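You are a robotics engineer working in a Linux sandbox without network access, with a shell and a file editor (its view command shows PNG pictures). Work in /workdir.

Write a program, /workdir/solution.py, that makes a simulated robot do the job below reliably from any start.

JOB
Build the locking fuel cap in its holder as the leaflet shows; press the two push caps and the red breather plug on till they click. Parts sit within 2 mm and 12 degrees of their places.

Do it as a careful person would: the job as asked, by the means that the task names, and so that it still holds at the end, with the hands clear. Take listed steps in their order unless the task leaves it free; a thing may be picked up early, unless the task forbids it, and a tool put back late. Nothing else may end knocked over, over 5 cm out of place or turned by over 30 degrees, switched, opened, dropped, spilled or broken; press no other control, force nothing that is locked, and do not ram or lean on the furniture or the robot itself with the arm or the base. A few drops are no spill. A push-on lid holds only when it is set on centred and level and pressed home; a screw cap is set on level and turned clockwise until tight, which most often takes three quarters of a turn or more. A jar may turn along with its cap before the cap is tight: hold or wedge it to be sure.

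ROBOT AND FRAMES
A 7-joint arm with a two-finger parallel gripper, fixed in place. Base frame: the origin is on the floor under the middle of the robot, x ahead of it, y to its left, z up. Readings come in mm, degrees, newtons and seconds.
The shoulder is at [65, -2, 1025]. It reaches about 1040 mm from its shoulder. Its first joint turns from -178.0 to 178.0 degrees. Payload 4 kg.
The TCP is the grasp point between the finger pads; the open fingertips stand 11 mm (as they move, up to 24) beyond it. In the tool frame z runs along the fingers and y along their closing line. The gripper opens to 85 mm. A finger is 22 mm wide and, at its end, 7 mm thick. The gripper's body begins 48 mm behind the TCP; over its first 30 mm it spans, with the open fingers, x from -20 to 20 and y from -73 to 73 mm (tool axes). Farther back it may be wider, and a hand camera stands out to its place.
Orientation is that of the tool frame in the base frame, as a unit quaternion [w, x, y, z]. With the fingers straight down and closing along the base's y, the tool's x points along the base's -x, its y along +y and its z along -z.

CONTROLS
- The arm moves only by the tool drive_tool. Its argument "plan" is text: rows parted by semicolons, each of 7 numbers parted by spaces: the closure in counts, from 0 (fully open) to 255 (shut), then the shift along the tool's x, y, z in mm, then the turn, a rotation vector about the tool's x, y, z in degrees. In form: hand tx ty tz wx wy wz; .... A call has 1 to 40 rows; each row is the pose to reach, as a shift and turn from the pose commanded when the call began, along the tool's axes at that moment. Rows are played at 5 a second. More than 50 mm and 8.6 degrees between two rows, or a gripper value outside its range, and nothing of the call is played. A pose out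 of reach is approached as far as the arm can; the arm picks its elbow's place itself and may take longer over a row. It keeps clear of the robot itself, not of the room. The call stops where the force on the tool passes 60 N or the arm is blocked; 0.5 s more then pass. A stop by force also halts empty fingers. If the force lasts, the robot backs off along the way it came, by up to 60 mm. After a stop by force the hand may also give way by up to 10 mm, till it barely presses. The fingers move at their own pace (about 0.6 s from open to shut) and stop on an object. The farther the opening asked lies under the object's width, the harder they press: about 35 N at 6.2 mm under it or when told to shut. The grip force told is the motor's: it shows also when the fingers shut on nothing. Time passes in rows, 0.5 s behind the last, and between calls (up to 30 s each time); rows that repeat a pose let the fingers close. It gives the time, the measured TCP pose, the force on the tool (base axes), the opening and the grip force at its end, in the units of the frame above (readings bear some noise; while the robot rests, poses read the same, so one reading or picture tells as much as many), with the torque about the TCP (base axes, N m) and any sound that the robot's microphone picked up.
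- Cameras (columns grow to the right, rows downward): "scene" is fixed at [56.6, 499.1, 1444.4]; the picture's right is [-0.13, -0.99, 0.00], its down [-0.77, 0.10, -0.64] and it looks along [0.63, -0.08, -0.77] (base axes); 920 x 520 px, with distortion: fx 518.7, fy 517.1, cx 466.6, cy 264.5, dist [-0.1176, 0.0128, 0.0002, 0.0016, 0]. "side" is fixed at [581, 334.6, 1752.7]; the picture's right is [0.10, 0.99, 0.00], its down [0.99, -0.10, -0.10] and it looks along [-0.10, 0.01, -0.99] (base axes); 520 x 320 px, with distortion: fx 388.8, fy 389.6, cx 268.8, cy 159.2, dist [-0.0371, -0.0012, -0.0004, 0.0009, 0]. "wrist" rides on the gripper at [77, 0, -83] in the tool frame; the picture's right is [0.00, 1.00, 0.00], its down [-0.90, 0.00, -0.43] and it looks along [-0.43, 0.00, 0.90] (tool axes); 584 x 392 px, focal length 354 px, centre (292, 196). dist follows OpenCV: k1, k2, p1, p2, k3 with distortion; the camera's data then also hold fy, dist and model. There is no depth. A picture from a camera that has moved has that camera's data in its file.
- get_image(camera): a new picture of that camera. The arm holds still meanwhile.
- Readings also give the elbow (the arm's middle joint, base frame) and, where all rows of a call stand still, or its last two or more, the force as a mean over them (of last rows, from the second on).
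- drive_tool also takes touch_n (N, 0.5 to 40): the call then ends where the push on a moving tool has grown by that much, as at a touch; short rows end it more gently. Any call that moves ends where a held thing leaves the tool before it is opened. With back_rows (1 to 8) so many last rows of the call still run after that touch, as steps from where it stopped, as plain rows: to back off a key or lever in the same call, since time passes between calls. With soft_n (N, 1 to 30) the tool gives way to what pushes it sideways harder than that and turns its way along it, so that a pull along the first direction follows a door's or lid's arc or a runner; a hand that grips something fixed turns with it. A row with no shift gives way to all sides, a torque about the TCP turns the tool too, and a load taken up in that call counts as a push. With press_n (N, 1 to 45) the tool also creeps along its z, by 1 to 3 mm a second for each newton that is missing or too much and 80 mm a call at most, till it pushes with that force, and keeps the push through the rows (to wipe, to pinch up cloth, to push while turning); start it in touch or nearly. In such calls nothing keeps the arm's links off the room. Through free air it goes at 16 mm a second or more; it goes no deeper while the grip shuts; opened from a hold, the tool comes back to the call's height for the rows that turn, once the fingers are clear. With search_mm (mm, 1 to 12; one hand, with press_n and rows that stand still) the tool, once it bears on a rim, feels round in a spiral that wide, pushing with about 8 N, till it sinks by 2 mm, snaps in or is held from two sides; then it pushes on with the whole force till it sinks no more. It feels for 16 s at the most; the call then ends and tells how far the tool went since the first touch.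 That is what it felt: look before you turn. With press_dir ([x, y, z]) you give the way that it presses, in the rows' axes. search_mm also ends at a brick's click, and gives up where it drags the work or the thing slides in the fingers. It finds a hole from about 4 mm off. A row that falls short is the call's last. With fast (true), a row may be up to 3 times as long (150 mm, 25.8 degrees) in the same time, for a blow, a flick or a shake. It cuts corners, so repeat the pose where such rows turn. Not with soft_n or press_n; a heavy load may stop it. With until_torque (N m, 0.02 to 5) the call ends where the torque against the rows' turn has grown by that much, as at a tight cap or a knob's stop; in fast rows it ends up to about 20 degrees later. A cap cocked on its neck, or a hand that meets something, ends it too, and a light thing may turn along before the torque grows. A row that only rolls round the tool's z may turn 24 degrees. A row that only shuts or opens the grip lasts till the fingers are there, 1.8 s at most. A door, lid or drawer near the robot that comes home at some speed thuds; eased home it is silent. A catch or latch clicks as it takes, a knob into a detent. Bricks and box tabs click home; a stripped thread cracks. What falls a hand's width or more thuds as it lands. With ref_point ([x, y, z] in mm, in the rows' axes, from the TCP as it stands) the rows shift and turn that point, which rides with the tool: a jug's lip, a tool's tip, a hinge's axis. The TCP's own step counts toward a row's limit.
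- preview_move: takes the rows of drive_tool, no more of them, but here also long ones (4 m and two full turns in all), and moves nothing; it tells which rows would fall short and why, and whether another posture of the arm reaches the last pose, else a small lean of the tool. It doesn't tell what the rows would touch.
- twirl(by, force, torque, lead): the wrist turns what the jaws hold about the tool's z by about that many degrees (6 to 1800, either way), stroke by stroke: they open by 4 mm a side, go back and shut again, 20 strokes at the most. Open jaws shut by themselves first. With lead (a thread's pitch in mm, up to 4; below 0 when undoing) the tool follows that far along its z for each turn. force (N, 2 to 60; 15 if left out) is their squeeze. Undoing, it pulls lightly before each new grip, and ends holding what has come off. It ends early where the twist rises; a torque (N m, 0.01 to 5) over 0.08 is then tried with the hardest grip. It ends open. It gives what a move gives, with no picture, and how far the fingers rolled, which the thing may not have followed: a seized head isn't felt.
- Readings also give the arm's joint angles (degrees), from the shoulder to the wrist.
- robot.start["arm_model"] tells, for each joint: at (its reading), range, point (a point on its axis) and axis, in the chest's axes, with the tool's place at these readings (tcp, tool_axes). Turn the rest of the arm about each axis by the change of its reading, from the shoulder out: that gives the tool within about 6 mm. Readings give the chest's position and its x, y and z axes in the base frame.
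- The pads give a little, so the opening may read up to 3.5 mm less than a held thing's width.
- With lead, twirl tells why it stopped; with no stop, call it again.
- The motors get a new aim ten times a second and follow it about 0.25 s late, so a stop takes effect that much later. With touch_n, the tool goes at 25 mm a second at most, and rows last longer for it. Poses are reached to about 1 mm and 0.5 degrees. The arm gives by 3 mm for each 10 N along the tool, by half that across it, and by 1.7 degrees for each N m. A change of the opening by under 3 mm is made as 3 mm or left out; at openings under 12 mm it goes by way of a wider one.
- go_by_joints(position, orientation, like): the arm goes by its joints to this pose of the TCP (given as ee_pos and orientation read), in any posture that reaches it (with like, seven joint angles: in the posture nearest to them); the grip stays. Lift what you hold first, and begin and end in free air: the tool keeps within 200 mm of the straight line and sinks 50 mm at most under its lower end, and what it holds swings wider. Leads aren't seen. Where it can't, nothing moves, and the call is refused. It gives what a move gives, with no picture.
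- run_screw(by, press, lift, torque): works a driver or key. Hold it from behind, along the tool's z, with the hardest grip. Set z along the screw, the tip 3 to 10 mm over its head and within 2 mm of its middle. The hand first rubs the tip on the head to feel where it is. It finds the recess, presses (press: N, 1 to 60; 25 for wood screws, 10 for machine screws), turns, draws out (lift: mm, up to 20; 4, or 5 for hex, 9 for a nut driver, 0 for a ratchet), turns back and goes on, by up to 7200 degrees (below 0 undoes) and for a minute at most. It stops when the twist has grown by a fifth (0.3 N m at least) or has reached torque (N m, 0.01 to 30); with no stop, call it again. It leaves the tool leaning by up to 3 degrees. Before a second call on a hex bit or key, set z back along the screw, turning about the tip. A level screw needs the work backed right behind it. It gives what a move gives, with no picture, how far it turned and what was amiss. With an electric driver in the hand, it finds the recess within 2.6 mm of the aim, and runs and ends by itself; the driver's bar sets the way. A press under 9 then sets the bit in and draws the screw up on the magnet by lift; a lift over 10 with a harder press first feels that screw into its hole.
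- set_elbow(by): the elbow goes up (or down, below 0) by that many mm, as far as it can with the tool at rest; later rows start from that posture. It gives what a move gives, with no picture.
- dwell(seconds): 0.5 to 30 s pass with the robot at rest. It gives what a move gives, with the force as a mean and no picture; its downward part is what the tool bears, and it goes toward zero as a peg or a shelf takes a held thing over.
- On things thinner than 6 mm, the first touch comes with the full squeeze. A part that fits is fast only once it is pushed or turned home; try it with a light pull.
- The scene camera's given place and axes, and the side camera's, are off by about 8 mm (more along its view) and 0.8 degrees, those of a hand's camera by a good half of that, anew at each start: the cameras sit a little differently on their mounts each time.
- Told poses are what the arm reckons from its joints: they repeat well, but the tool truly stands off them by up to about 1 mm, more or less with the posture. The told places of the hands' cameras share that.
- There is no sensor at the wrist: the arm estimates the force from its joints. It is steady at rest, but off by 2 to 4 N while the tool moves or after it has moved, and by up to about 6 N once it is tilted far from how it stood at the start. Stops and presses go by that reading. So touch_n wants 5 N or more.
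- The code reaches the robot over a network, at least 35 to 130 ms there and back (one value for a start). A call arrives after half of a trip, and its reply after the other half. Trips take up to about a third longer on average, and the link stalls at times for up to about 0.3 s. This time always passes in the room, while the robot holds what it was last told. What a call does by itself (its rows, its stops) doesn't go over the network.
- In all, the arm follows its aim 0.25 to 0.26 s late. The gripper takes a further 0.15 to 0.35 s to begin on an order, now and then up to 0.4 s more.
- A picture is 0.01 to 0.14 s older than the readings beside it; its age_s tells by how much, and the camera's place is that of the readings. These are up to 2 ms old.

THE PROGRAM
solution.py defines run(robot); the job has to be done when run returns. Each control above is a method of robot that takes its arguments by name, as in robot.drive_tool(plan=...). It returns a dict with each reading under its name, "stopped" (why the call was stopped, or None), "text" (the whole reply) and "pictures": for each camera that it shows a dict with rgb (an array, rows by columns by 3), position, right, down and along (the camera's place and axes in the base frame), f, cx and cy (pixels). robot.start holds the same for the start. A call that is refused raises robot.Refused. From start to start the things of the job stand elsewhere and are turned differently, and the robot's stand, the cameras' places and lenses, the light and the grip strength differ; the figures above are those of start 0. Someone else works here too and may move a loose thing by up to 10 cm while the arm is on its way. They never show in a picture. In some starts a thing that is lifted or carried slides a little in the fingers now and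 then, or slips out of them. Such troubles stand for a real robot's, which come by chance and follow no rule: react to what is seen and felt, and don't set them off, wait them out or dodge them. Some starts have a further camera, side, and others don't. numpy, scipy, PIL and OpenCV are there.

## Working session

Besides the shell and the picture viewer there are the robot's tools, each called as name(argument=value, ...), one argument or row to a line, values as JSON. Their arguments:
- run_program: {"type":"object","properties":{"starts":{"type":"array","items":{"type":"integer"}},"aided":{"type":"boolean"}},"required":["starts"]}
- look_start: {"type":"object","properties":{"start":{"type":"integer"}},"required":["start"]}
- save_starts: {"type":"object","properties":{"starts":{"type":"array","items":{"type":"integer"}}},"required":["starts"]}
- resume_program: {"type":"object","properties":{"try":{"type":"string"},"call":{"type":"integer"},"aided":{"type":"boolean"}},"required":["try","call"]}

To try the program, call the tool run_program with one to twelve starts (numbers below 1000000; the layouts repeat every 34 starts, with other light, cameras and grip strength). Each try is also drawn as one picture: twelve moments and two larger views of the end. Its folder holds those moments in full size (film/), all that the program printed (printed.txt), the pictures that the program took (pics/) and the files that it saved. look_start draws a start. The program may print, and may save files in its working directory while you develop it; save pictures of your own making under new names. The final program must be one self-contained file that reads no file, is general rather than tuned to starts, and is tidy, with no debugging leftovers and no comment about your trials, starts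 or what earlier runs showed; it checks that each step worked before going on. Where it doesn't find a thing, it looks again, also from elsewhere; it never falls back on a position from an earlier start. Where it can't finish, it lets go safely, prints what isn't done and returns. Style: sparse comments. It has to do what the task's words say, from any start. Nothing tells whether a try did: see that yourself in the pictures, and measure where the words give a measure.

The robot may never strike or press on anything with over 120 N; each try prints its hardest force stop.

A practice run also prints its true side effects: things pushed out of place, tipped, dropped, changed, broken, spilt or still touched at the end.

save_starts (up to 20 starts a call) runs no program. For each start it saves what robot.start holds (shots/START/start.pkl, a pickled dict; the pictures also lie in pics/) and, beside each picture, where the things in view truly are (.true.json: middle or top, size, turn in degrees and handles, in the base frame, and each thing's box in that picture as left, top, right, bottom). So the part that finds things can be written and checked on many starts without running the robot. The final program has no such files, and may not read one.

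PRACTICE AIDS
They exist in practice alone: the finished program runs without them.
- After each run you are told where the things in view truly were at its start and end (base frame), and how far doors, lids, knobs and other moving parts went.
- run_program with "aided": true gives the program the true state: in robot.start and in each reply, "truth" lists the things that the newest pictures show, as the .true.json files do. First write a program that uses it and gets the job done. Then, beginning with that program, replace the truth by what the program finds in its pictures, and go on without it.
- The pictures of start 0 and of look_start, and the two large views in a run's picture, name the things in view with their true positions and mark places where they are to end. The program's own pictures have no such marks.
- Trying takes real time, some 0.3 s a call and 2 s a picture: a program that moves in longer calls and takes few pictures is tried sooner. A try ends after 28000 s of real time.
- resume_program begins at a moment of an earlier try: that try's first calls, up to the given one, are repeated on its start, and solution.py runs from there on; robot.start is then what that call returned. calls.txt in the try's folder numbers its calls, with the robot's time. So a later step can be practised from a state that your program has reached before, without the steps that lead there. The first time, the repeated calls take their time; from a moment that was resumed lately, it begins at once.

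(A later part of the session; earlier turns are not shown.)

```bash
cd /workdir && for s in 106 107 110 113; do echo == $s; grep 'examine_seat\|hunt ->.* at .*TRUE d\[ *-\?[0-9]\.\|press home\|take ->\|TROUBLE\|DROP' runs/051_start$s/log.txt | awk '/DROP/{printf "\n"; next} /examine_seat/{gsub(/ pic.*/,""); printf " S%s", substr($0, index($0,"->")+2); next} /hunt/{printf " H(%s t%s)", $6, $(NF-4); next} {printf " %s", $3}' | sed 's/  */ /g'; echo; done; awk '/== 10 plate|== 10 /{f=1} f' runs/051_start106/log.txt | grep -A9 'press home' | head -10 | cut -c1-110
```

```text
== 106
 H(0.74 t0) take
 S 0.55 d [-0.16 -0.19 -1.81] tilt 1 take
 S 0.47 d [0.44 0.12 6.05] tilt 3 H(0.85 t20) press S 0.92 d [ 0.26 -0.62 0.47] tilt 0 take
 S 0.61 d [ 0.36 -0.58 3.25] tilt 1 H(0.81 t6) press S 0.83 d [0.32 0.08 0.27] tilt 0
== 107
 H(0.73 t0) take
 S 0.79 d [ 0.54 0.08 -0.01] tilt 1 take
 S 0.49 d [0.2 0.44 3.55] tilt 5 H(0.88 t20) press S 0.93 d [0.05 0.61 0.11] tilt 0 H(0.81 t0) take
 S 0.49 d [ 0.41 0.87 -0.99] tilt 2 H(0.80 t7) press S 0.72 d [-0.13 -0.65 2.74] tilt 2 press S 0.84 d [-0.3 -0.03 0.01] tilt 0
== 110
 H(0.82 t0) take
 S 0.70 d [-0.22 -0.05 8.55] tilt 16 take S 0.87 d [-0.07 -0.24 0.03] tilt 1 take
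 S 0.53 d [ 0.1 -0.14 8. ] tilt 2 H(0.93 t20) press S 0.95 d [-0.19 -0.42 0.34] tilt 1 take
 S 0.64 d [ 0.48 -0.26 2.42] tilt 1 H(0.87 t6) press S 0.89 d [0.3 0.33 0.01] tilt 0
== 113
 H(0.73 t0) take
 S 0.73 d [-0.62 0.64 9.17] tilt 20 take S 0.81 d [ 0.09 -0.06 0.22] tilt 1 take
 S 0.49 d [0.22 0.09 4.78] tilt 2 H(0.91 t20) press S 0.93 d [-0.39 0.26 0.24] tilt 0 take
 S 0.51 d [-0.95 0.79 -0.57] tilt 3 H(0.79 t7) press S 0.56 d [-0.39 0.9 0.9 ] tilt 2 H(0.74 t10) TROUBLE S 0.53 d [ 0.37 0.94 -0.79] tilt 2 H(0.79 t7) press S 0.83 d [-0.42 -0.53 0.01] tilt 0
  86   130   press home z 782.4
  89   149    . {'touch_n': 8} z 790.9 F [-0.5, 1.3, 0.2] w 47.1 stopped in row 9: the force on the tool chang
  90   151    . {'press_n': 8} z 790.1 F [-1.0, -0.7, 8.5] w 48.1  
  91   154    . {'press_n': 16} z 790.2 F [0.4, -2.6, 16.7] w 45.3  
  92   156    . {'press_n': 23} z 781.0 F [-0.4, 2.3, 14.5] w 48.3  
  93   157    . {} z 798.7 F [-0.5, 0.7, -1.5] w 54.5 stopped in row 4: the held thing left the tool; the comm
  97   165    . {'touch_n': 8} z 790.7 F [1.7, 1.4, 1.6] w 47.1 stopped in row 10: the force on the tool chang
  98   168    . {'press_n': 16} z 786.2 F [-0.3, -2.5, 11.2] w 46.0  
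  99   169    . {'press_n': 23} z 785.6 F [-0.2, 0.2, 3.4] w 48.1 stopped in row 2: the held thing left the to
 100   172    . {'press_n': 30} z 782.1 F [-6.9, -8.1, 29.7] w 53.1  
```

```bash
cd /workdir && cat mk.sh && ./mk.sh && wc -l src/*.py solution.py && cat dbg.py | head -80
```

```text
#!/bin/bash
cd /workdir; if [ "$1" = final ]; then cat src/*.py > solution.py; else cat src/*.py dbg.py > solution.py; fi; python -c "exec(open('/workdir/solution.py').read())" && wc -l solution.py
1886 solution.py
    85 src/a_head.py
   136 src/b_shape.py
   233 src/c_parts.py
   198 src/d_view.py
   123 src/e_arm.py
   103 src/f_eye.py
   330 src/g_scene.py
   179 src/h_hand.py
   413 src/i_job.py
  1886 solution.py
  3686 total


import pickle as _pk, time as _tm, traceback as _tb
np.set_printoptions(suppress=True, precision=2, linewidth=200)
_G = dict(n=0, truth=None, pic=None, log=[], ctx=[], t=0, job=None)
_NAME = {'fuel cap barrel':'barrel','seal spring':'spring','seal plate':'plate','rubber gasket':'gasket','latch body':'body','drive cam':'cam','brass latch':'latch','latch cover':'cover','push cap':'cap','breather plug':'plug','fuel cap shell':'shell'}
_SKIP = ('time_s','ee_pos','orientation','force','ft_torque','gripper_width','finger_force','joint angles','elbow','chest position','chest axes',"joints allow a turn about the tool's z of",'mean force','stops so far')
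_F = []
def _p(*a):
    _F.append(' '.join(str(x) for x in ('%4d %5.0f' % (_G['n'], _G['t']), ' ' * len(_G['ctx'])) + a))
class _Spy:
    def __init__(s, r): s.r = r; s.start = r.start; s.Refused = r.Refused
    def __getattr__(s, k):
        def f(**a):
            _G['n'] += 1; out = getattr(s.r, k)(**a); _G['t'] = out.get('time_s', _G['t'])
            if k == 'get_image': _G['truth'] = out.get('truth'); _G['pic'] = out['pictures'][a['camera']]
            else:
                extra = [l[:130] for l in out['text'].split('\n') if l.split(':')[0] not in _SKIP and l.strip()]
                how = {q: v for q, v in a.items() if q not in ('plan', 'press_dir')}
                if out['stopped'] or extra or (how and k == 'drive_tool'): _p('.', how if k == 'drive_tool' else k, 'z', out['ee_pos'][2], 'F', out['force'], 'w', out['gripper_width'], out['stopped'] or '', extra or '')
            return out
        return f
def _tr(kind, at):
    c = [t for t in _G['truth'] or [] if _NAME.get(t['name']) == kind]
    if not c: return ''
    t = min(c, key=lambda t: norm(np.array(t['centre']) - at))
    return 'TRUE d%s yaw %s tilt %s foot %s' % ((np.array(t['centre']) - at).round(1), t['yaw'], t['tilt'], t['foot_top_z'][0])
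def _wrap(cls, name, before=None, after=None):
    f = getattr(cls, name)
    def g(*a, **k):
        if before: _p(name, before(*a, **k))
        _G['ctx'].append(name)
        try: out = f(*a, **k)
        except Trouble as e:
            if not getattr(e, 'told', 0): e.told = 1; _p('TROUBLE', e, 'pic', len(_G['log']) - 1)
            raise
        finally: _G['ctx'].pop()
        if after: _p(name, '->', after(out, *a, **k))
        return out
    setattr(cls, name, g)
_look = Eye.look
def _lk(s):
    v = _look(s); j = _G['job']; g = j and j.grasp; v.index = len(_G['log'])
    _G['log'].append(dict({k: x for k, x in _G['pic'].items() if k != 'rgb'}, jpg=cv2.imencode('.jpg', v.rgb, [1, 97, cv2.IMWRITE_JPEG_SAMPLING_FACTOR, cv2.IMWRITE_JPEG_SAMPLING_FACTOR_444])[1], tag='/'.join(_G['ctx']), kind=g.kind.name if g else j and j.todo and j.todo[0].kind.name, w=s.arm.width, cam=v.cam, tool=v.tool, truth=_G['truth'], n=_G['n'],
        held=g.held if g else None, shell=j and j.scene and j.scene.shell, holder=j and j.scene and j.scene.holder, assembly=j and j.scene and [T for _, T in j.scene.assembly], white=j and j.scene and j.scene.white))
    return v
Eye.look = _lk
_fit = fit
def fit(views, shape, prior, *a, **k):
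    T, q = _fit(views, shape, prior, *a, **k)
    if _G['ctx'] and _G['ctx'][-1] in ('take', 'measure_load', 'shell_in', 'check_seated') or _G['ctx'][-1:] == ['measure_shell'] and shape is not HOLDER:
        _G['fits'] = _G.get('fits', []) + [(q, prior, T)]
        if _G['ctx'][-1] != 'check_seated':
            _p(_G['ctx'][-1], 'fit pic', views[-1].index, 'q %.2f' % q, 'd', (inv(prior) @ T)[:3, 3], 'r', turn_of(inv(prior) @ T))
    return T, q
_ps = lambda p: '%s %.2f at %s yaw %.0f tilt %.0f %s' % (p.kind.name, p.score, p.T[:3, 3], yaw_of(p.T), p.tilt, _tr(p.kind.name, p.middle))
_wrap(Job, 'set_up', after=lambda o, j: 'holder %s yaw %.1f fault %s %s flats %d leaflet %s loose %s' % (j.scene.holder[:3, 3], yaw_of(j.scene.holder), j.eye.fault[:3, 3], turn_of(j.eye.fault), len(j.scene.flats), j.scene.leaflet is not None, [(p.kind.name, round(p.score, 2)) for p in j.scene.loose]))
_wrap(Job, 'advance', before=lambda j, s: '======== %d ' % (12 - len(j.todo)) + s.kind.name)
_wrap(Job, 'search_for', before=lambda j, k, near, e: (k.name, e), after=lambda o, j, k, near, e: [_ps(p) for p in j.scene.loose if p.kind is k])
_wrap(Scene, 'hunt', after=lambda o, s, v, *a: _ps(o) + ' pic %d' % v[1].index)
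_wrap(Scene, 'examine', after=lambda o, s, v, p: _ps(o) + ' pic %d' % v[1].index)
_wrap(Job, 'take', before=lambda j, p, g: 'tilt %.0f yaw %.0f open %.0f give %.1f cost %.0f swing %.0f posture %s' % (norm(yaw_and_lean(g.T)[1]), yaw_and_lean(g.T)[0], g.opening, g.give, g.cost, g.swing or 0, np.array(j.arm.posture(g.T))), after=lambda o, j, p, g: 'w %.1f f %.1f' % (j.arm.width, j.arm.reply['finger_force']))
_g0 = Arm.grip
def _g1(a, w):
    _g0(a, w)
    if _G['ctx'][-1:] == ['pinch']: _p('grip %.1f -> w %.1f f %.1f z %.1f' % (w, a.width, a.reply['finger_force'], a.now[2, 3]))
Arm.grip = _g1
_wrap(Job, 'pinch'); _wrap(Job, 'measure_load'); _wrap(Scene, 'shell_in'); _wrap(Scene, 'measure_shell')
_wrap(Job, 'align', after=lambda o, j, s, seat: 'goal z %.1f now-goal %s' % (o[2, 3], (j.arm.now - o)[:2, 3]))
_wrap(Job, 'insert'); _wrap(Scene, 'examine_seat', after=lambda o, s, v, k, seat, d: '%.2f d %s tilt %.0f pic %d %s' % (o.score, (inv(s.shell @ seat) @ o.T)[:3, 3], o.tilt, v[1].index, _tr(k.name, apply(s.shell @ seat, k.middle)))); _wrap(Job, 'make_room', before=lambda j, p: ''); _wrap(Job, 'press', before=lambda j, s, p: 'home z %.1f' % (j.scene.shell[2, 3] + s.seats[0][2, 3] + s.kind.height + fingertip(47 if s.kind in RINGS else 0)))
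_wrap(Job, 'relocate', before=lambda j, p: ''); _wrap(Job, 'put_down', before=lambda j, *a: '', after=lambda o, j, *a: _ps(j.scene.loose[-1])); _wrap(Job, 'recover', before=lambda j: ''); _wrap(Job, 'locate'); _wrap(Job, 'rummage', before=lambda *a: '')
_init = Job.__init__
def _in(j, r): _init(j, r); _G['job'] = j
Job.__init__ = _in
_run = run
def run(robot):
    try: _run(_Spy(robot))
    except Exception: _p(_tb.format_exc()); print(_tb.format_exc()[-600:])
    finally:
        _p('END'); open('log.txt', 'w').write('\n'.join(_F) + '\n'); _pk.dump(_G['log'], open('shots.pkl', 'wb'))
```

```bash
cd /workdir && cat src/a_head.py src/b_shape.py src/c_parts.py
```

```text
"""Builds the locking fuel cap in its holder.

Parts are found and measured by fitting edge models to pictures of the hand camera, which is
calibrated on the holder. Lengths are in mm, angles in degrees, poses are 4 x 4 matrices.
"""
import copy
import functools
import itertools

import cv2
import numpy as np
from scipy.optimize import least_squares
from scipy.spatial.distance import cdist
from scipy.spatial.transform import Rotation

X, Y, Z = np.eye(3)


def pose(at=(0, 0, 0), turn=(0, 0, 0)):
    T = np.eye(4)
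    T[:3, :3] = cv2.Rodrigues(np.radians(np.asarray(turn, float)))[0]
    T[:3, 3] = at
    return T


def shift(x=0.0, y=0.0, z=0.0):
    return pose((x, y, z))


def spin(axis, angle):
    return pose(turn=axis * angle)


def inv(T):
    out = np.eye(4)
    out[:3, :3] = T[:3, :3].T
    out[:3, 3] = -T[:3, :3].T @ T[:3, 3]
    return out


def apply(T, points):
    return np.asarray(points, float) @ T[:3, :3].T + T[:3, 3]


def turn_of(T):
    return Rotation.from_matrix(T[:3, :3]).as_rotvec(degrees=True)


def yaw_of(T):
    return np.degrees(np.arctan2(T[1, 0] - T[0, 1], T[0, 0] + T[1, 1]))


def heading(v):
    return np.degrees(np.arctan2(v[1], v[0]))


def norm(v):
    return np.linalg.norm(v, axis=-1)


def wrap(angle, period=360.0):
    return (angle + period / 2) % period - period / 2


def angle_between(a, b):
    return np.degrees(np.arccos(np.clip(a @ b / (norm(a) * norm(b)), -1, 1)))


def moved(T, by):
    out = T.copy()
    out[:3, 3] += by
    return out


def placed(T, at):
    out = T.copy()
    out[:3, 3] = at
    return out


def circle(r, z, n=16):
    a = np.linspace(0, 2 * np.pi, n, endpoint=False)
    return np.c_[r * np.cos(a), r * np.sin(a), np.full(n, z)]


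class Shape:
    """A solid of cones and blocks, added or cut in order, with the edges that a picture can show."""

    def __init__(self, step=1.0):
        self.step = step
        self.solids, self.lumps, self.walls, self.lines, self.soft = [], [], [], [], []

    def ring(self, r, z, at=(0, 0), soft=False):
        """A round edge; a soft one shows only where it forms the outline."""
        a = np.linspace(0, 2 * np.pi, max(12, int(2 * np.pi * r / self.step)), endpoint=False)
        c, s = np.cos(a), np.sin(a)
        (self.soft if soft else self.lines).append(np.c_[at[0] + r * c, at[1] + r * s, z + 0 * a, -s, c, 0 * a])
        return self

    def line(self, a, b):
        a, b = np.array(a, float), np.array(b, float)
        n = max(2, int(norm(b - a) / self.step))
        t = (np.arange(n)[:, None] + 0.5) / n
        self.lines.append(np.c_[a + (b - a) * t, np.tile((b - a) / norm(b - a), (n, 1))])
        return self

    def cone(self, r, z0, z1, at=(0, 0), top=None, cut=False, rims=(0, 1)):
        top = r if top is None else top
        slope = (top - r) / (z1 - z0)

        def holds(p):
            z = p[..., 2]
            inside = (p[..., 0] - at[0]) ** 2 + (p[..., 1] - at[1]) ** 2 < (r + slope * (z - z0)) ** 2
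            return inside & (z >= z0) & (z <= z1)
        self.solids.append((holds, cut))
        for k in rims:
            self.ring((r, top)[k], (z0, z1)[k], at)
        n = round(np.hypot(z1 - z0, top - r) / self.step)
        if not cut:
            self.lumps.append(circle(max(r, top), z1, 24) + (*at, 0))
            self.walls += [(*at, z0 + h, r + slope * h, slope) for h in (np.arange(n) + 0.5) / max(n, 1) * (z1 - z0)]
        return self

    def lathe(self, profile, cut=False):
        """A smooth round solid; the profile is (r, z) from the bottom up."""
        for (r, z), (top, height) in zip(profile, profile[1:]):
            self.cone(r, z, height, top=top, cut=cut, rims=()).ring(top, height, soft=True)
        return self.ring(*profile[0], soft=True)

    def prism(self, outline, y0, y1, cut=False, edges=True):
        """The convex outline, (x, z) counter-clockwise, drawn out along y."""
        sides = list(zip(outline, outline[1:] + outline[:1]))

        def holds(p):
            inside = (p[..., 1] >= y0) & (p[..., 1] <= y1)
            for a, b in sides:
                inside &= (b[0] - a[0]) * (p[..., 2] - a[1]) >= (b[1] - a[1]) * (p[..., 0] - a[0])
            return inside
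        self.solids.append((holds, cut))
        if not cut:
            self.lumps.append([(x, y, z) for x, z in outline for y in (y0, y1)])
        for a, b in sides if edges else ():
            self.line((a[0], y0, a[1]), (a[0], y1, a[1]))
            for y in (y0, y1):
                self.line((a[0], y, a[1]), (b[0], y, b[1]))
        return self

    def block(self, xs, ys, zs, **how):
        return self.prism([(xs[0], zs[0]), (xs[1], zs[0]), (xs[1], zs[1]), (xs[0], zs[1])], *ys, **how)

    def holds(self, points):
        inside = np.zeros(points.shape[:-1], bool)
        for holds, cut in self.solids:
            inside = inside & ~holds(points) if cut else inside | holds(points)
        return inside

    def finish(self):
        """Keeps the lines that are real creases."""
        lines, self.soft = (np.vstack([np.zeros((0, 6)), *found]) for found in (self.lines, self.soft))
        u = np.cross(lines[:, 3:], [0.31, 0.17, 0.93])
        u /= norm(u)[:, None]
        a = np.linspace(0, 2 * np.pi, 48, endpoint=False)[:, None, None]
        share = self.holds(lines[:, :3] + 0.15 * (np.cos(a) * u + np.sin(a) * np.cross(lines[:, 3:], u))).mean(0)
        bounds = np.vstack([lines, self.soft])[:, :3]
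        self.low, self.high = bounds.min(0) - 1, bounds.max(0) + 1
        lines = lines[(abs(share - 0.5) > 0.06) & (abs(share - 0.5) < 0.45)]
        self.lines = lines[np.sort(np.unique(lines[:, :3].round(1), axis=0, return_index=True)[1])]
        self.walls = np.array(self.walls).reshape(-1, 5)
        self.points = np.vstack([self.lines[::2], self.soft[::4]])[:, :3]
        return self

    def hides(self, points, eye):
        """Whether the solid stands between the points and the eye, both in its own frame."""
        way = eye - points
        way = np.where(abs(way) < 1e-6, 1e-6, way) / norm(way)[:, None]
        a, b = (self.low - points) / way, (self.high - points) / way
        near, far = np.maximum(np.minimum(a, b).max(1), 0.6), np.maximum(a, b).min(1)
        hidden = far > near
        if hidden.any():
            t = near[hidden, None] + (far - near)[hidden, None] * np.linspace(0, 1, 30) ** 1.5
            hidden[hidden] = self.holds(points[hidden, None] + way[hidden, None] * t[..., None]).any(1)
        return hidden

    def edges(self, eye):
        """Points and directions of the creases and outlines that show from the eye."""
        x, y, z, r, slope = self.walls.T
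        c = (r + slope * (eye[2] - z)) / np.maximum(np.hypot(eye[0] - x, eye[1] - y), 1e-6)
        way = (eye - self.soft[:, :3]) / norm(eye - self.soft[:, :3])[:, None] / 4
        found = [self.lines, self.soft[~self.holds(self.soft[:, :3] + way) & ~self.holds(self.soft[:, :3] - way)]]
        for side in (-1, 1):
            a = np.arctan2(eye[1] - y, eye[0] - x) + side * np.arccos(np.clip(c, -1, 1))
            out = np.c_[np.cos(a), np.sin(a), 0 * a]
            rim = np.c_[x, y, z] + out * r[:, None]
            real = (abs(c) < 1) & self.holds(rim - 0.1 * out) & ~self.holds(rim + 0.1 * out)
            found.append(np.c_[rim, out * slope[:, None] + Z][real])
        found = np.vstack(found)
        return found[~self.hides(found[:, :3], eye)]


class Group:
    """Shapes at fixed poses that act as one."""

    def __init__(self, items):
        self.items = items

    def hides(self, points, eye, but=None):
        hidden = np.zeros(len(points), bool)
        for k, (shape, T) in enumerate(self.items):
            if k != but:
                hidden |= shape.hides(apply(inv(T), points), apply(inv(T), eye))
        return hidden

    def edges(self, eye):
        found = [np.zeros((0, 6))]
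        for k, (shape, T) in enumerate(self.items):
            lines = shape.edges(apply(inv(T), eye))
            lines = np.c_[apply(T, lines[:, :3]), lines[:, 3:] @ T[:3, :3].T]
            found.append(lines[~self.hides(lines[:, :3], eye, but=k)])
        return np.vstack(found)


POST, PIN, OPEN = 14.5, 15.0, 85.0
CORNERS = np.array([(-1, -1), (1, -1), (1, 1), (-1, 1)])
BOLTS = CORNERS * (53, 36)
PLATE_TOP, BOARD_TOP, PEDESTAL_TOP = 8.0, 12.0, 20.0


def holder_shape():
    s = Shape(2).block((-61, 61), (-45, 45), (0, PLATE_TOP)).cone(44, PLATE_TOP, 16.7, rims=(1,))
    s.cone(40, PLATE_TOP, 16.7, cut=True, rims=(1,))
    for at in BOLTS:
        s.cone(4.2, PLATE_TOP, 10.8, at, rims=(1,))
    return s


def shell_shape():
    s = Shape(1.2).cone(39, 0, 12.5, rims=(1,)).cone(36.2, 5, 12.5, cut=True, rims=(1,))
    s.cone(21.6, 5, 18, rims=(1,)).cone(21.6, 18, 19, top=20.4, rims=(1,)).cone(18, 5, 19, cut=True, rims=(1,))
    s.cone(10.1, 5, 25.8, rims=(1,)).cone(7.1, 5, 25.8, cut=True, rims=(1,))
    s.block((-10.5, 10.5), (-1.7, 1.7), (5, 25.8), cut=True)
    for y in (-POST, POST):
        s.cone(2, 5, 45, (0, y), rims=()).cone(2, 45, 46.1, (0, y), top=1.3, rims=(1,))
    return s


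def barrel_shape():
    s = Shape(0.7).cone(6.8, 0, 20.4).block((-3.5, 3.5), (-1.25, 1.25), (20.4, 29.8))
    for z in np.arange(5) * 3.0 + 5.2:
        s.block((-8.8, 8.8), (-1.3, 1.3), (z, z + 1), edges=False)
    for x in (-8.8, 8.8):
        for y in (-1.3, 1.3):
            s.line((x, y, 5.2), (x, y, 18.2))
    return s


def spring_shape():
    section = [(0.17, 1), (0.64, 1.23), (0.9, 1.58), (1, 2), (1, 4), (0.9, 4.42), (0.64, 4.77), (0.17, 5)]
    return Shape(1.5).lathe([(23.1 + r, z) for r, z in section]).lathe([(23.1 - r, z) for r, z in section], cut=True)


def plate_shape():
    return Shape(1.5).cone(30, 0, 2.3).cone(22.4, 0, 2.3, cut=True)


def gasket_shape():
    s = Shape(1.5).cone(28, 0, 1, top=29, rims=(1,)).cone(29, 1, 4.4, rims=(1,)).cone(29, 4.4, 5.4, top=28, rims=(1,))
    return s.cone(22, 0, 4.4, cut=True, rims=(1,)).cone(22, 4.4, 5.4, top=22.8, cut=True, rims=(1,)).ring(22, 0.01)


def body_shape():
    s = Shape().cone(21, 0, 10.9).cone(10.3, 0, 10.9, cut=True)
    s.block((-22, 22), (-7.4, 7.4), (7, 10.9), cut=True).ring(21, 7).ring(10.3, 7)
    for side in (-1, 1):
        s.cone(4.15, 10.9, 17.3, (0, side * POST)).cone(2.45, 0, 17.3, (0, side * POST), cut=True)
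        s.cone(1.8, 7, 14, (side * PIN, 0), rims=(0,)).cone(1.8, 14, 15, (side * PIN, 0), top=1.1, rims=(1,))
    return s


def cam_shape():
    return Shape(0.6).cone(6.6, 0, 10).block((-3.7, 3.7), (-1.65, 1.65), (0, 10), cut=True)


def latch_shape():
    outline = [(-7.7, 0), (12.2, 0), (12.2, 1.9), (5, 10), (-7.7, 10)]
    return Shape(0.7).prism(outline, -7, 7).cone(2.05, 0, 10, cut=True)


def cover_shape():
    s = Shape().cone(21, 0, 2.4).cone(4.15, 0, 2.4, cut=True)
    for y in (-POST, POST):
        s.cone(2.35, 0, 2.4, (0, y), cut=True)
    return s


def cap_shape():
    s = Shape(0.6).cone(5.9, 0, 6.5, rims=(0,)).lathe([(5.9, 6.5), (5.5, 7.7), (4.7, 8.6), (2.3, 9.6)])
    return s.cone(2, 0, 7, cut=True, rims=(0,))


def plug_shape():
    s = Shape(0.6).cone(3.6, 0, 2.8).cone(6.95, 2.8, 10.9).cone(6.95, 10.9, 12, top=6)
    return s.cone(1.2, 4, 12, cut=True)


class Kind:
    """A kind of part. Its core lies inside the solid; tint is its colour against white, shade its contrast."""

    def __init__(self, name, shape, radius, height, core, tint, shade=0, period=0, rests=()):
        self.name, self.shape, self.radius, self.height = name, shape.finish(), radius, height
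        self.core, self.tint, self.shade, self.period = circle(*core), np.array(tint), shade, period
        self.hull = np.vstack([shape.points, Z * height, (0, 0, 0)])
        self.middle, self.large = X * (self.hull[:, 0].min() + self.hull[:, 0].max()) / 2 + Z * height / 2, radius > 15
        self.seated, self.shows_swing, self.traps, self.emblems = 0.55, True, [], []
        self.mark = (self.core, self.tint) if norm(tint) > 0.5 else None
        self.rests = [self.grounded(T) for T in (np.eye(4), *rests)]

    def grounded(self, T):
        """The pose shifted so that the part rests over the origin."""
        return moved(T, -np.r_[apply(T, self.middle)[:2], apply(T, self.hull)[:, 2].min()])

    def spots(self, T):
        """Where the part's colour shows at this pose. A pale part is bright only where it faces up."""
        return self.core - self.middle + apply(T, self.middle) if self.shade > 0 else apply(T, self.core)

    def likeness(self, tone):
        """How well tones, taken against white and the surroundings, suit this kind. Glare takes colour away."""
        strength = np.clip(tone[..., :2] @ self.tint / (self.tint @ self.tint + 1e-9), 0.55, 1.3)
        miss = norm(tone[..., :2] - strength[..., None] * self.tint) / (0.09 + 0.25 * norm(self.tint) + 0.06 * (self.shade < 0))
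        return np.exp(-miss ** 4 / 2) * (np.clip(tone[..., 2] * self.shade / 0.2, 0, 1) if self.shade else 1)

    def random_pose(self, middle, steepness, rng):
        """A pose with the middle at this point, tipped by chance from one of the ways to rest."""
        rest, tip = self.rests[rng.integers(len(self.rests))], rng.normal(0, 18 if self.large else 28, 2) * steepness
        return pose(middle, (*tip, 0)) @ spin(Z, rng.uniform(0, 360)) @ placed(rest, 0) @ shift(*-self.middle)

    def resting_poses(self, at):
        """Every way to rest over this point, in lists of one attitude each."""
        for rest in self.rests:
            period = 360 if abs(rest[2, 2]) < 0.5 else self.period
            yield [pose(at, Z * yaw) @ rest for yaw in range(0, period or 1, 3 if self.large else 8 if self.height > 20 else 15)]


HOLDER, SHELL = holder_shape().finish(), shell_shape().finish()
BOARD = Shape(6).block((-95, 95), (-95, 95), (0, BOARD_TOP)).finish()
LEAFLET = Shape(6).prism([(0, 0), (190, 0), (139, 265)], -210, 210).finish()
STEEL, BRASS, WOOD, GREEN, BLUE = (-0.08, 0.1), (0.17, -0.65), (0.17, -0.14), (-0.21, 0.0), (-0.75, 0.4)
UPTURNED, LYING = spin(X, 180), spin(Y, -90)
BARREL = Kind("barrel", barrel_shape(), 6.8, 29.8, (4, 17), STEEL, period=180, rests=[LYING @ spin(Z, a) for a in (55, 90, 125, 0)])
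SPRING = Kind("spring", spring_shape(), 24.2, 6, (23.3, 3), (0.03, 0.02), shade=-1)
PLATE = Kind("plate", plate_shape(), 30, 2.3, (26, 1), BRASS)
GASKET = Kind("gasket", gasket_shape(), 29, 5.4, (25.5, 3), (-0.65, -0.35))
BODY = Kind("body", body_shape(), 21, 17.3, (17, 5), STEEL, period=180, rests=[UPTURNED])
CAM = Kind("cam", cam_shape(), 6.6, 10, (4.4, 9.5), (0, 0), shade=1, period=180, rests=[LYING @ spin(Z, a) for a in (0, 60, 120)])
LATCH = Kind("latch", latch_shape(), 7, 10, (4, 6), BRASS, period=360, rests=[UPTURNED, LYING, spin(X, 90), spin(X, -90)])
COVER = Kind("cover", cover_shape(), 21, 2.4, (9, 1), (-0.02, 0.04), period=180)
CAP = Kind("cap", cap_shape(), 5.9, 9.6, (3.5, 5), (-0.05, 0.08), shade=-1, rests=[UPTURNED, LYING])
PLUG = Kind("plug", plug_shape(), 6.95, 12, (4, 7), (0.8, 0), rests=[UPTURNED, LYING])
RINGS = (SPRING, PLATE, GASKET)
BARREL.shows_swing = CAP.shows_swing = False
# In its tower the barrel shows few edges, but its brass wafers show in the slots.
BARREL.seated, SPRING.seated, PLATE.seated, GASKET.seated = 0.25, 0.62, 0.78, 0.7
BARREL.mark = np.array(list(itertools.product((-8.3, -7.5, 7.5, 8.3), (-0.6, 0, 0.6), [18.2]))), np.array(BRASS)
# Lying loose, it is told by the wafers and its blue foot.
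BARREL.emblems = [(np.array(list(itertools.product((-8, 8), [0], np.arange(5.7, 18, 3)))), 0.65 * np.array(BRASS)),
                  (circle(6.3, 1.5), np.array(BLUE))]
# Poses in the shell's frame where a fallen part catches: in the trough, on the inner wall, against the posts.
BARREL.traps = [spin(Z, a) @ pose((28, 14, 15.5), 90 * X) @ spin(Z, b) for a in range(0, 360, 10) for b in (0, 60, 120)]
BARREL.traps += [T @ pose(28 * Z, 180 * X) for T in BARREL.traps]
SPRING.traps = [pose(13 * Z, 19 * way) for way in circle(1, 0, 18)]
BODY.traps = [spin(Z, a) @ pose((6, 0, 37), 68 * Y) @ spin(Z, b) for a in (0, 180) for b in range(0, 180, 8)]


def fingertip(width):
    """How far the fingertips stand beyond the TCP at this opening."""
    return np.sqrt(57.5 ** 2 - (width - 11) ** 2 / 4) - 33.4


def fingers_shape(width):
    s, tip = Shape(50), fingertip(width)
    for side in (-1, 1):
        for half, inner, outer, end in ((11.5, 0.2, 7.5, 0.5), (8.5, 7, 14.5, -7.5), (14, 1, 60, -38)):
            ys = sorted((side * (width / 2 + inner), side * (width / 2 + outer)))
            s.block((-half, half), ys, (tip - 60, tip + end))
    return s.finish()


@functools.lru_cache(256)
def hand_points(width):
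    """Points on the outside of the fingers, the palm, the camera and the wrist, in the tool's frame."""
    fingers = [(x, side * (width / 2 + out), fingertip(width) - back) for x in np.linspace(-11, 11, 9)
               for out, back in ((0, 0), (3.5, 0), (7, 0), (14.5, 8), (24, 35)) for side in (-1, 1)]
    flanks = [(x, side * (width / 2 + out), fingertip(width) - back) for x in (-11, 11)
              for out in (0, 3.5, 7) for back in range(3, 37, 3) for side in (-1, 1)]
    palm = [(x, y, z) for x in (-20, 20) for y in np.linspace(-1, 1, 9) * (56 + width / 5) for z in (-48, -78)]
    camera = [(x, y, z) for x in (50, 75, 100) for y in np.linspace(-45, 45, 5) for z in (-70, -92, -115)]
    return np.vstack([fingers, flanks, palm, camera, *(circle(47, z) for z in range(-90, -341, -35))])


class Grip:
    """A way to hold a part: the width, the lowest and highest place for the fingertips, and the hand's yaws.

    The grip lies offset along the part's x and leans that way by roll. The fingers open wider by gap and keep air
    under them; with air below 0 they scrape the ground. In the shell they stay above floor. A part that may turn
    in the grip gets as narrow as least.
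    """

    def __init__(self, width, low, high, yaws=(0,), offset=0, tilt=0, roll=0, gap=14, air=0.5, floor=0, least=None):
        self.width, self.low, self.high, self.offset, self.roll = width, low, high, offset, roll
        self.gap, self.air, self.floor, self.least = gap, air, floor, least or width
        self.yaws, self.tilts = [yaw + flip for yaw in yaws for flip in (0, 180)], range(-tilt, tilt + 1, 5)


class Step:
    """A part's seat in the shell's frame. The part engages depth above it and, till it is pressed, stands proud."""

    def __init__(self, kind, seat, grips, depth, turns=(0,), parent=None, proud=0):
        self.kind, self.grips, self.depth, self.parent, self.proud = kind, grips, depth, parent, proud
        self.seats = [seat @ spin(Z, turn + flip) for turn in turns for flip in range(0, 360, kind.period or 180)]


ANY = range(0, 180, 15)
CAP_GRIPS, LATCH_GRIPS = [Grip(11.8, 2.5, 4, floor=39.5)], [Grip(14, 5, 6.5, offset=3, floor=30.7)]
# The gasket is taken by its wall, so that it stays round; on its pedestal only a leaning hand gets deep enough.
GASKET_GRIPS = [Grip(9.7, 0.6, 1.2, (90,), offset=24.2, floor=19.4),
                Grip(9.7, -0.8, -0.4, (90,), offset=22.8, roll=25, gap=8, air=-3.1, floor=13.3)]
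STEPS = [
    Step(BARREL, shift(z=5), [Grip(7, 22.3, 24, (90,), floor=26.8)], 21),
    Step(SPRING, shift(z=5), [Grip(48.4, 1.5, 3.5, tilt=20, floor=13)], 14, ANY),
    Step(PLATE, shift(z=11), [Grip(60, -2.6, 0.3, tilt=20, air=-2.6, floor=13.5)], 8, ANY),
    Step(GASKET, shift(z=13.2), GASKET_GRIPS, 7, proud=4.3),
    Step(BODY, shift(z=19), [Grip(42, 2.5, 4.5, ANY, tilt=20, floor=20)], 27),
    Step(CAM, shift(z=26), [Grip(13.2, 6, 7, (90,), floor=35)], 9, parent=BARREL),
    Step(LATCH, shift(PIN + 0.3, 0, 26), LATCH_GRIPS, 8, parent=BODY),
    Step(LATCH, spin(Z, 180) @ shift(PIN + 0.3, 0, 26), LATCH_GRIPS, 8, parent=BODY),
    Step(COVER, shift(z=36.4), [Grip(42, -2, 0.3, ANY, tilt=20, air=-2, floor=36.7)], 9.8),
    Step(CAP, shift(0, POST, 38.8), CAP_GRIPS, 7.4, (90,), proud=1.4),
    Step(CAP, shift(0, -POST, 38.8), CAP_GRIPS, 7.4, (90,), proud=1.4),
    Step(PLUG, shift(z=36.1), [Grip(13.9, 4.5, 7, floor=39.5)], 2.8, (90,), parent=COVER, proud=1.2),
]
# Grips that serve only to move a standing part to where the hand can take it well.
CARRYING_GRIPS = {
    BARREL: [Grip(13.6, 8, 14, (0, -30, -15, 15, 30), tilt=40), Grip(17.6, 8, 12, (90,), tilt=40)],
    SPRING: [Grip(48.4, 1, 3.5, tilt=40)],
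    PLATE: [Grip(60, -2.6, 0.5, tilt=40, air=-2.6)],
    GASKET: [Grip(9.7, 0.6, 1.2, (90,), offset=24.2, tilt=30), GASKET_GRIPS[1]],
    BODY: [Grip(42, 2, 5.5, ANY, tilt=40)],
    CAM: [Grip(13.2, 3, 7, ANY, tilt=40)],
    LATCH: [Grip(14, 3, 6.5, tilt=40), Grip(19.9, 0.5, 0.8, (90,), offset=2.25)],
    COVER: [Grip(42, -2, 0.5, ANY, tilt=40, air=-2)],
    CAP: [Grip(11.8, 1.5, 4.5, tilt=40)],
    PLUG: [Grip(13.9, 4, 8, tilt=40)],
}
```

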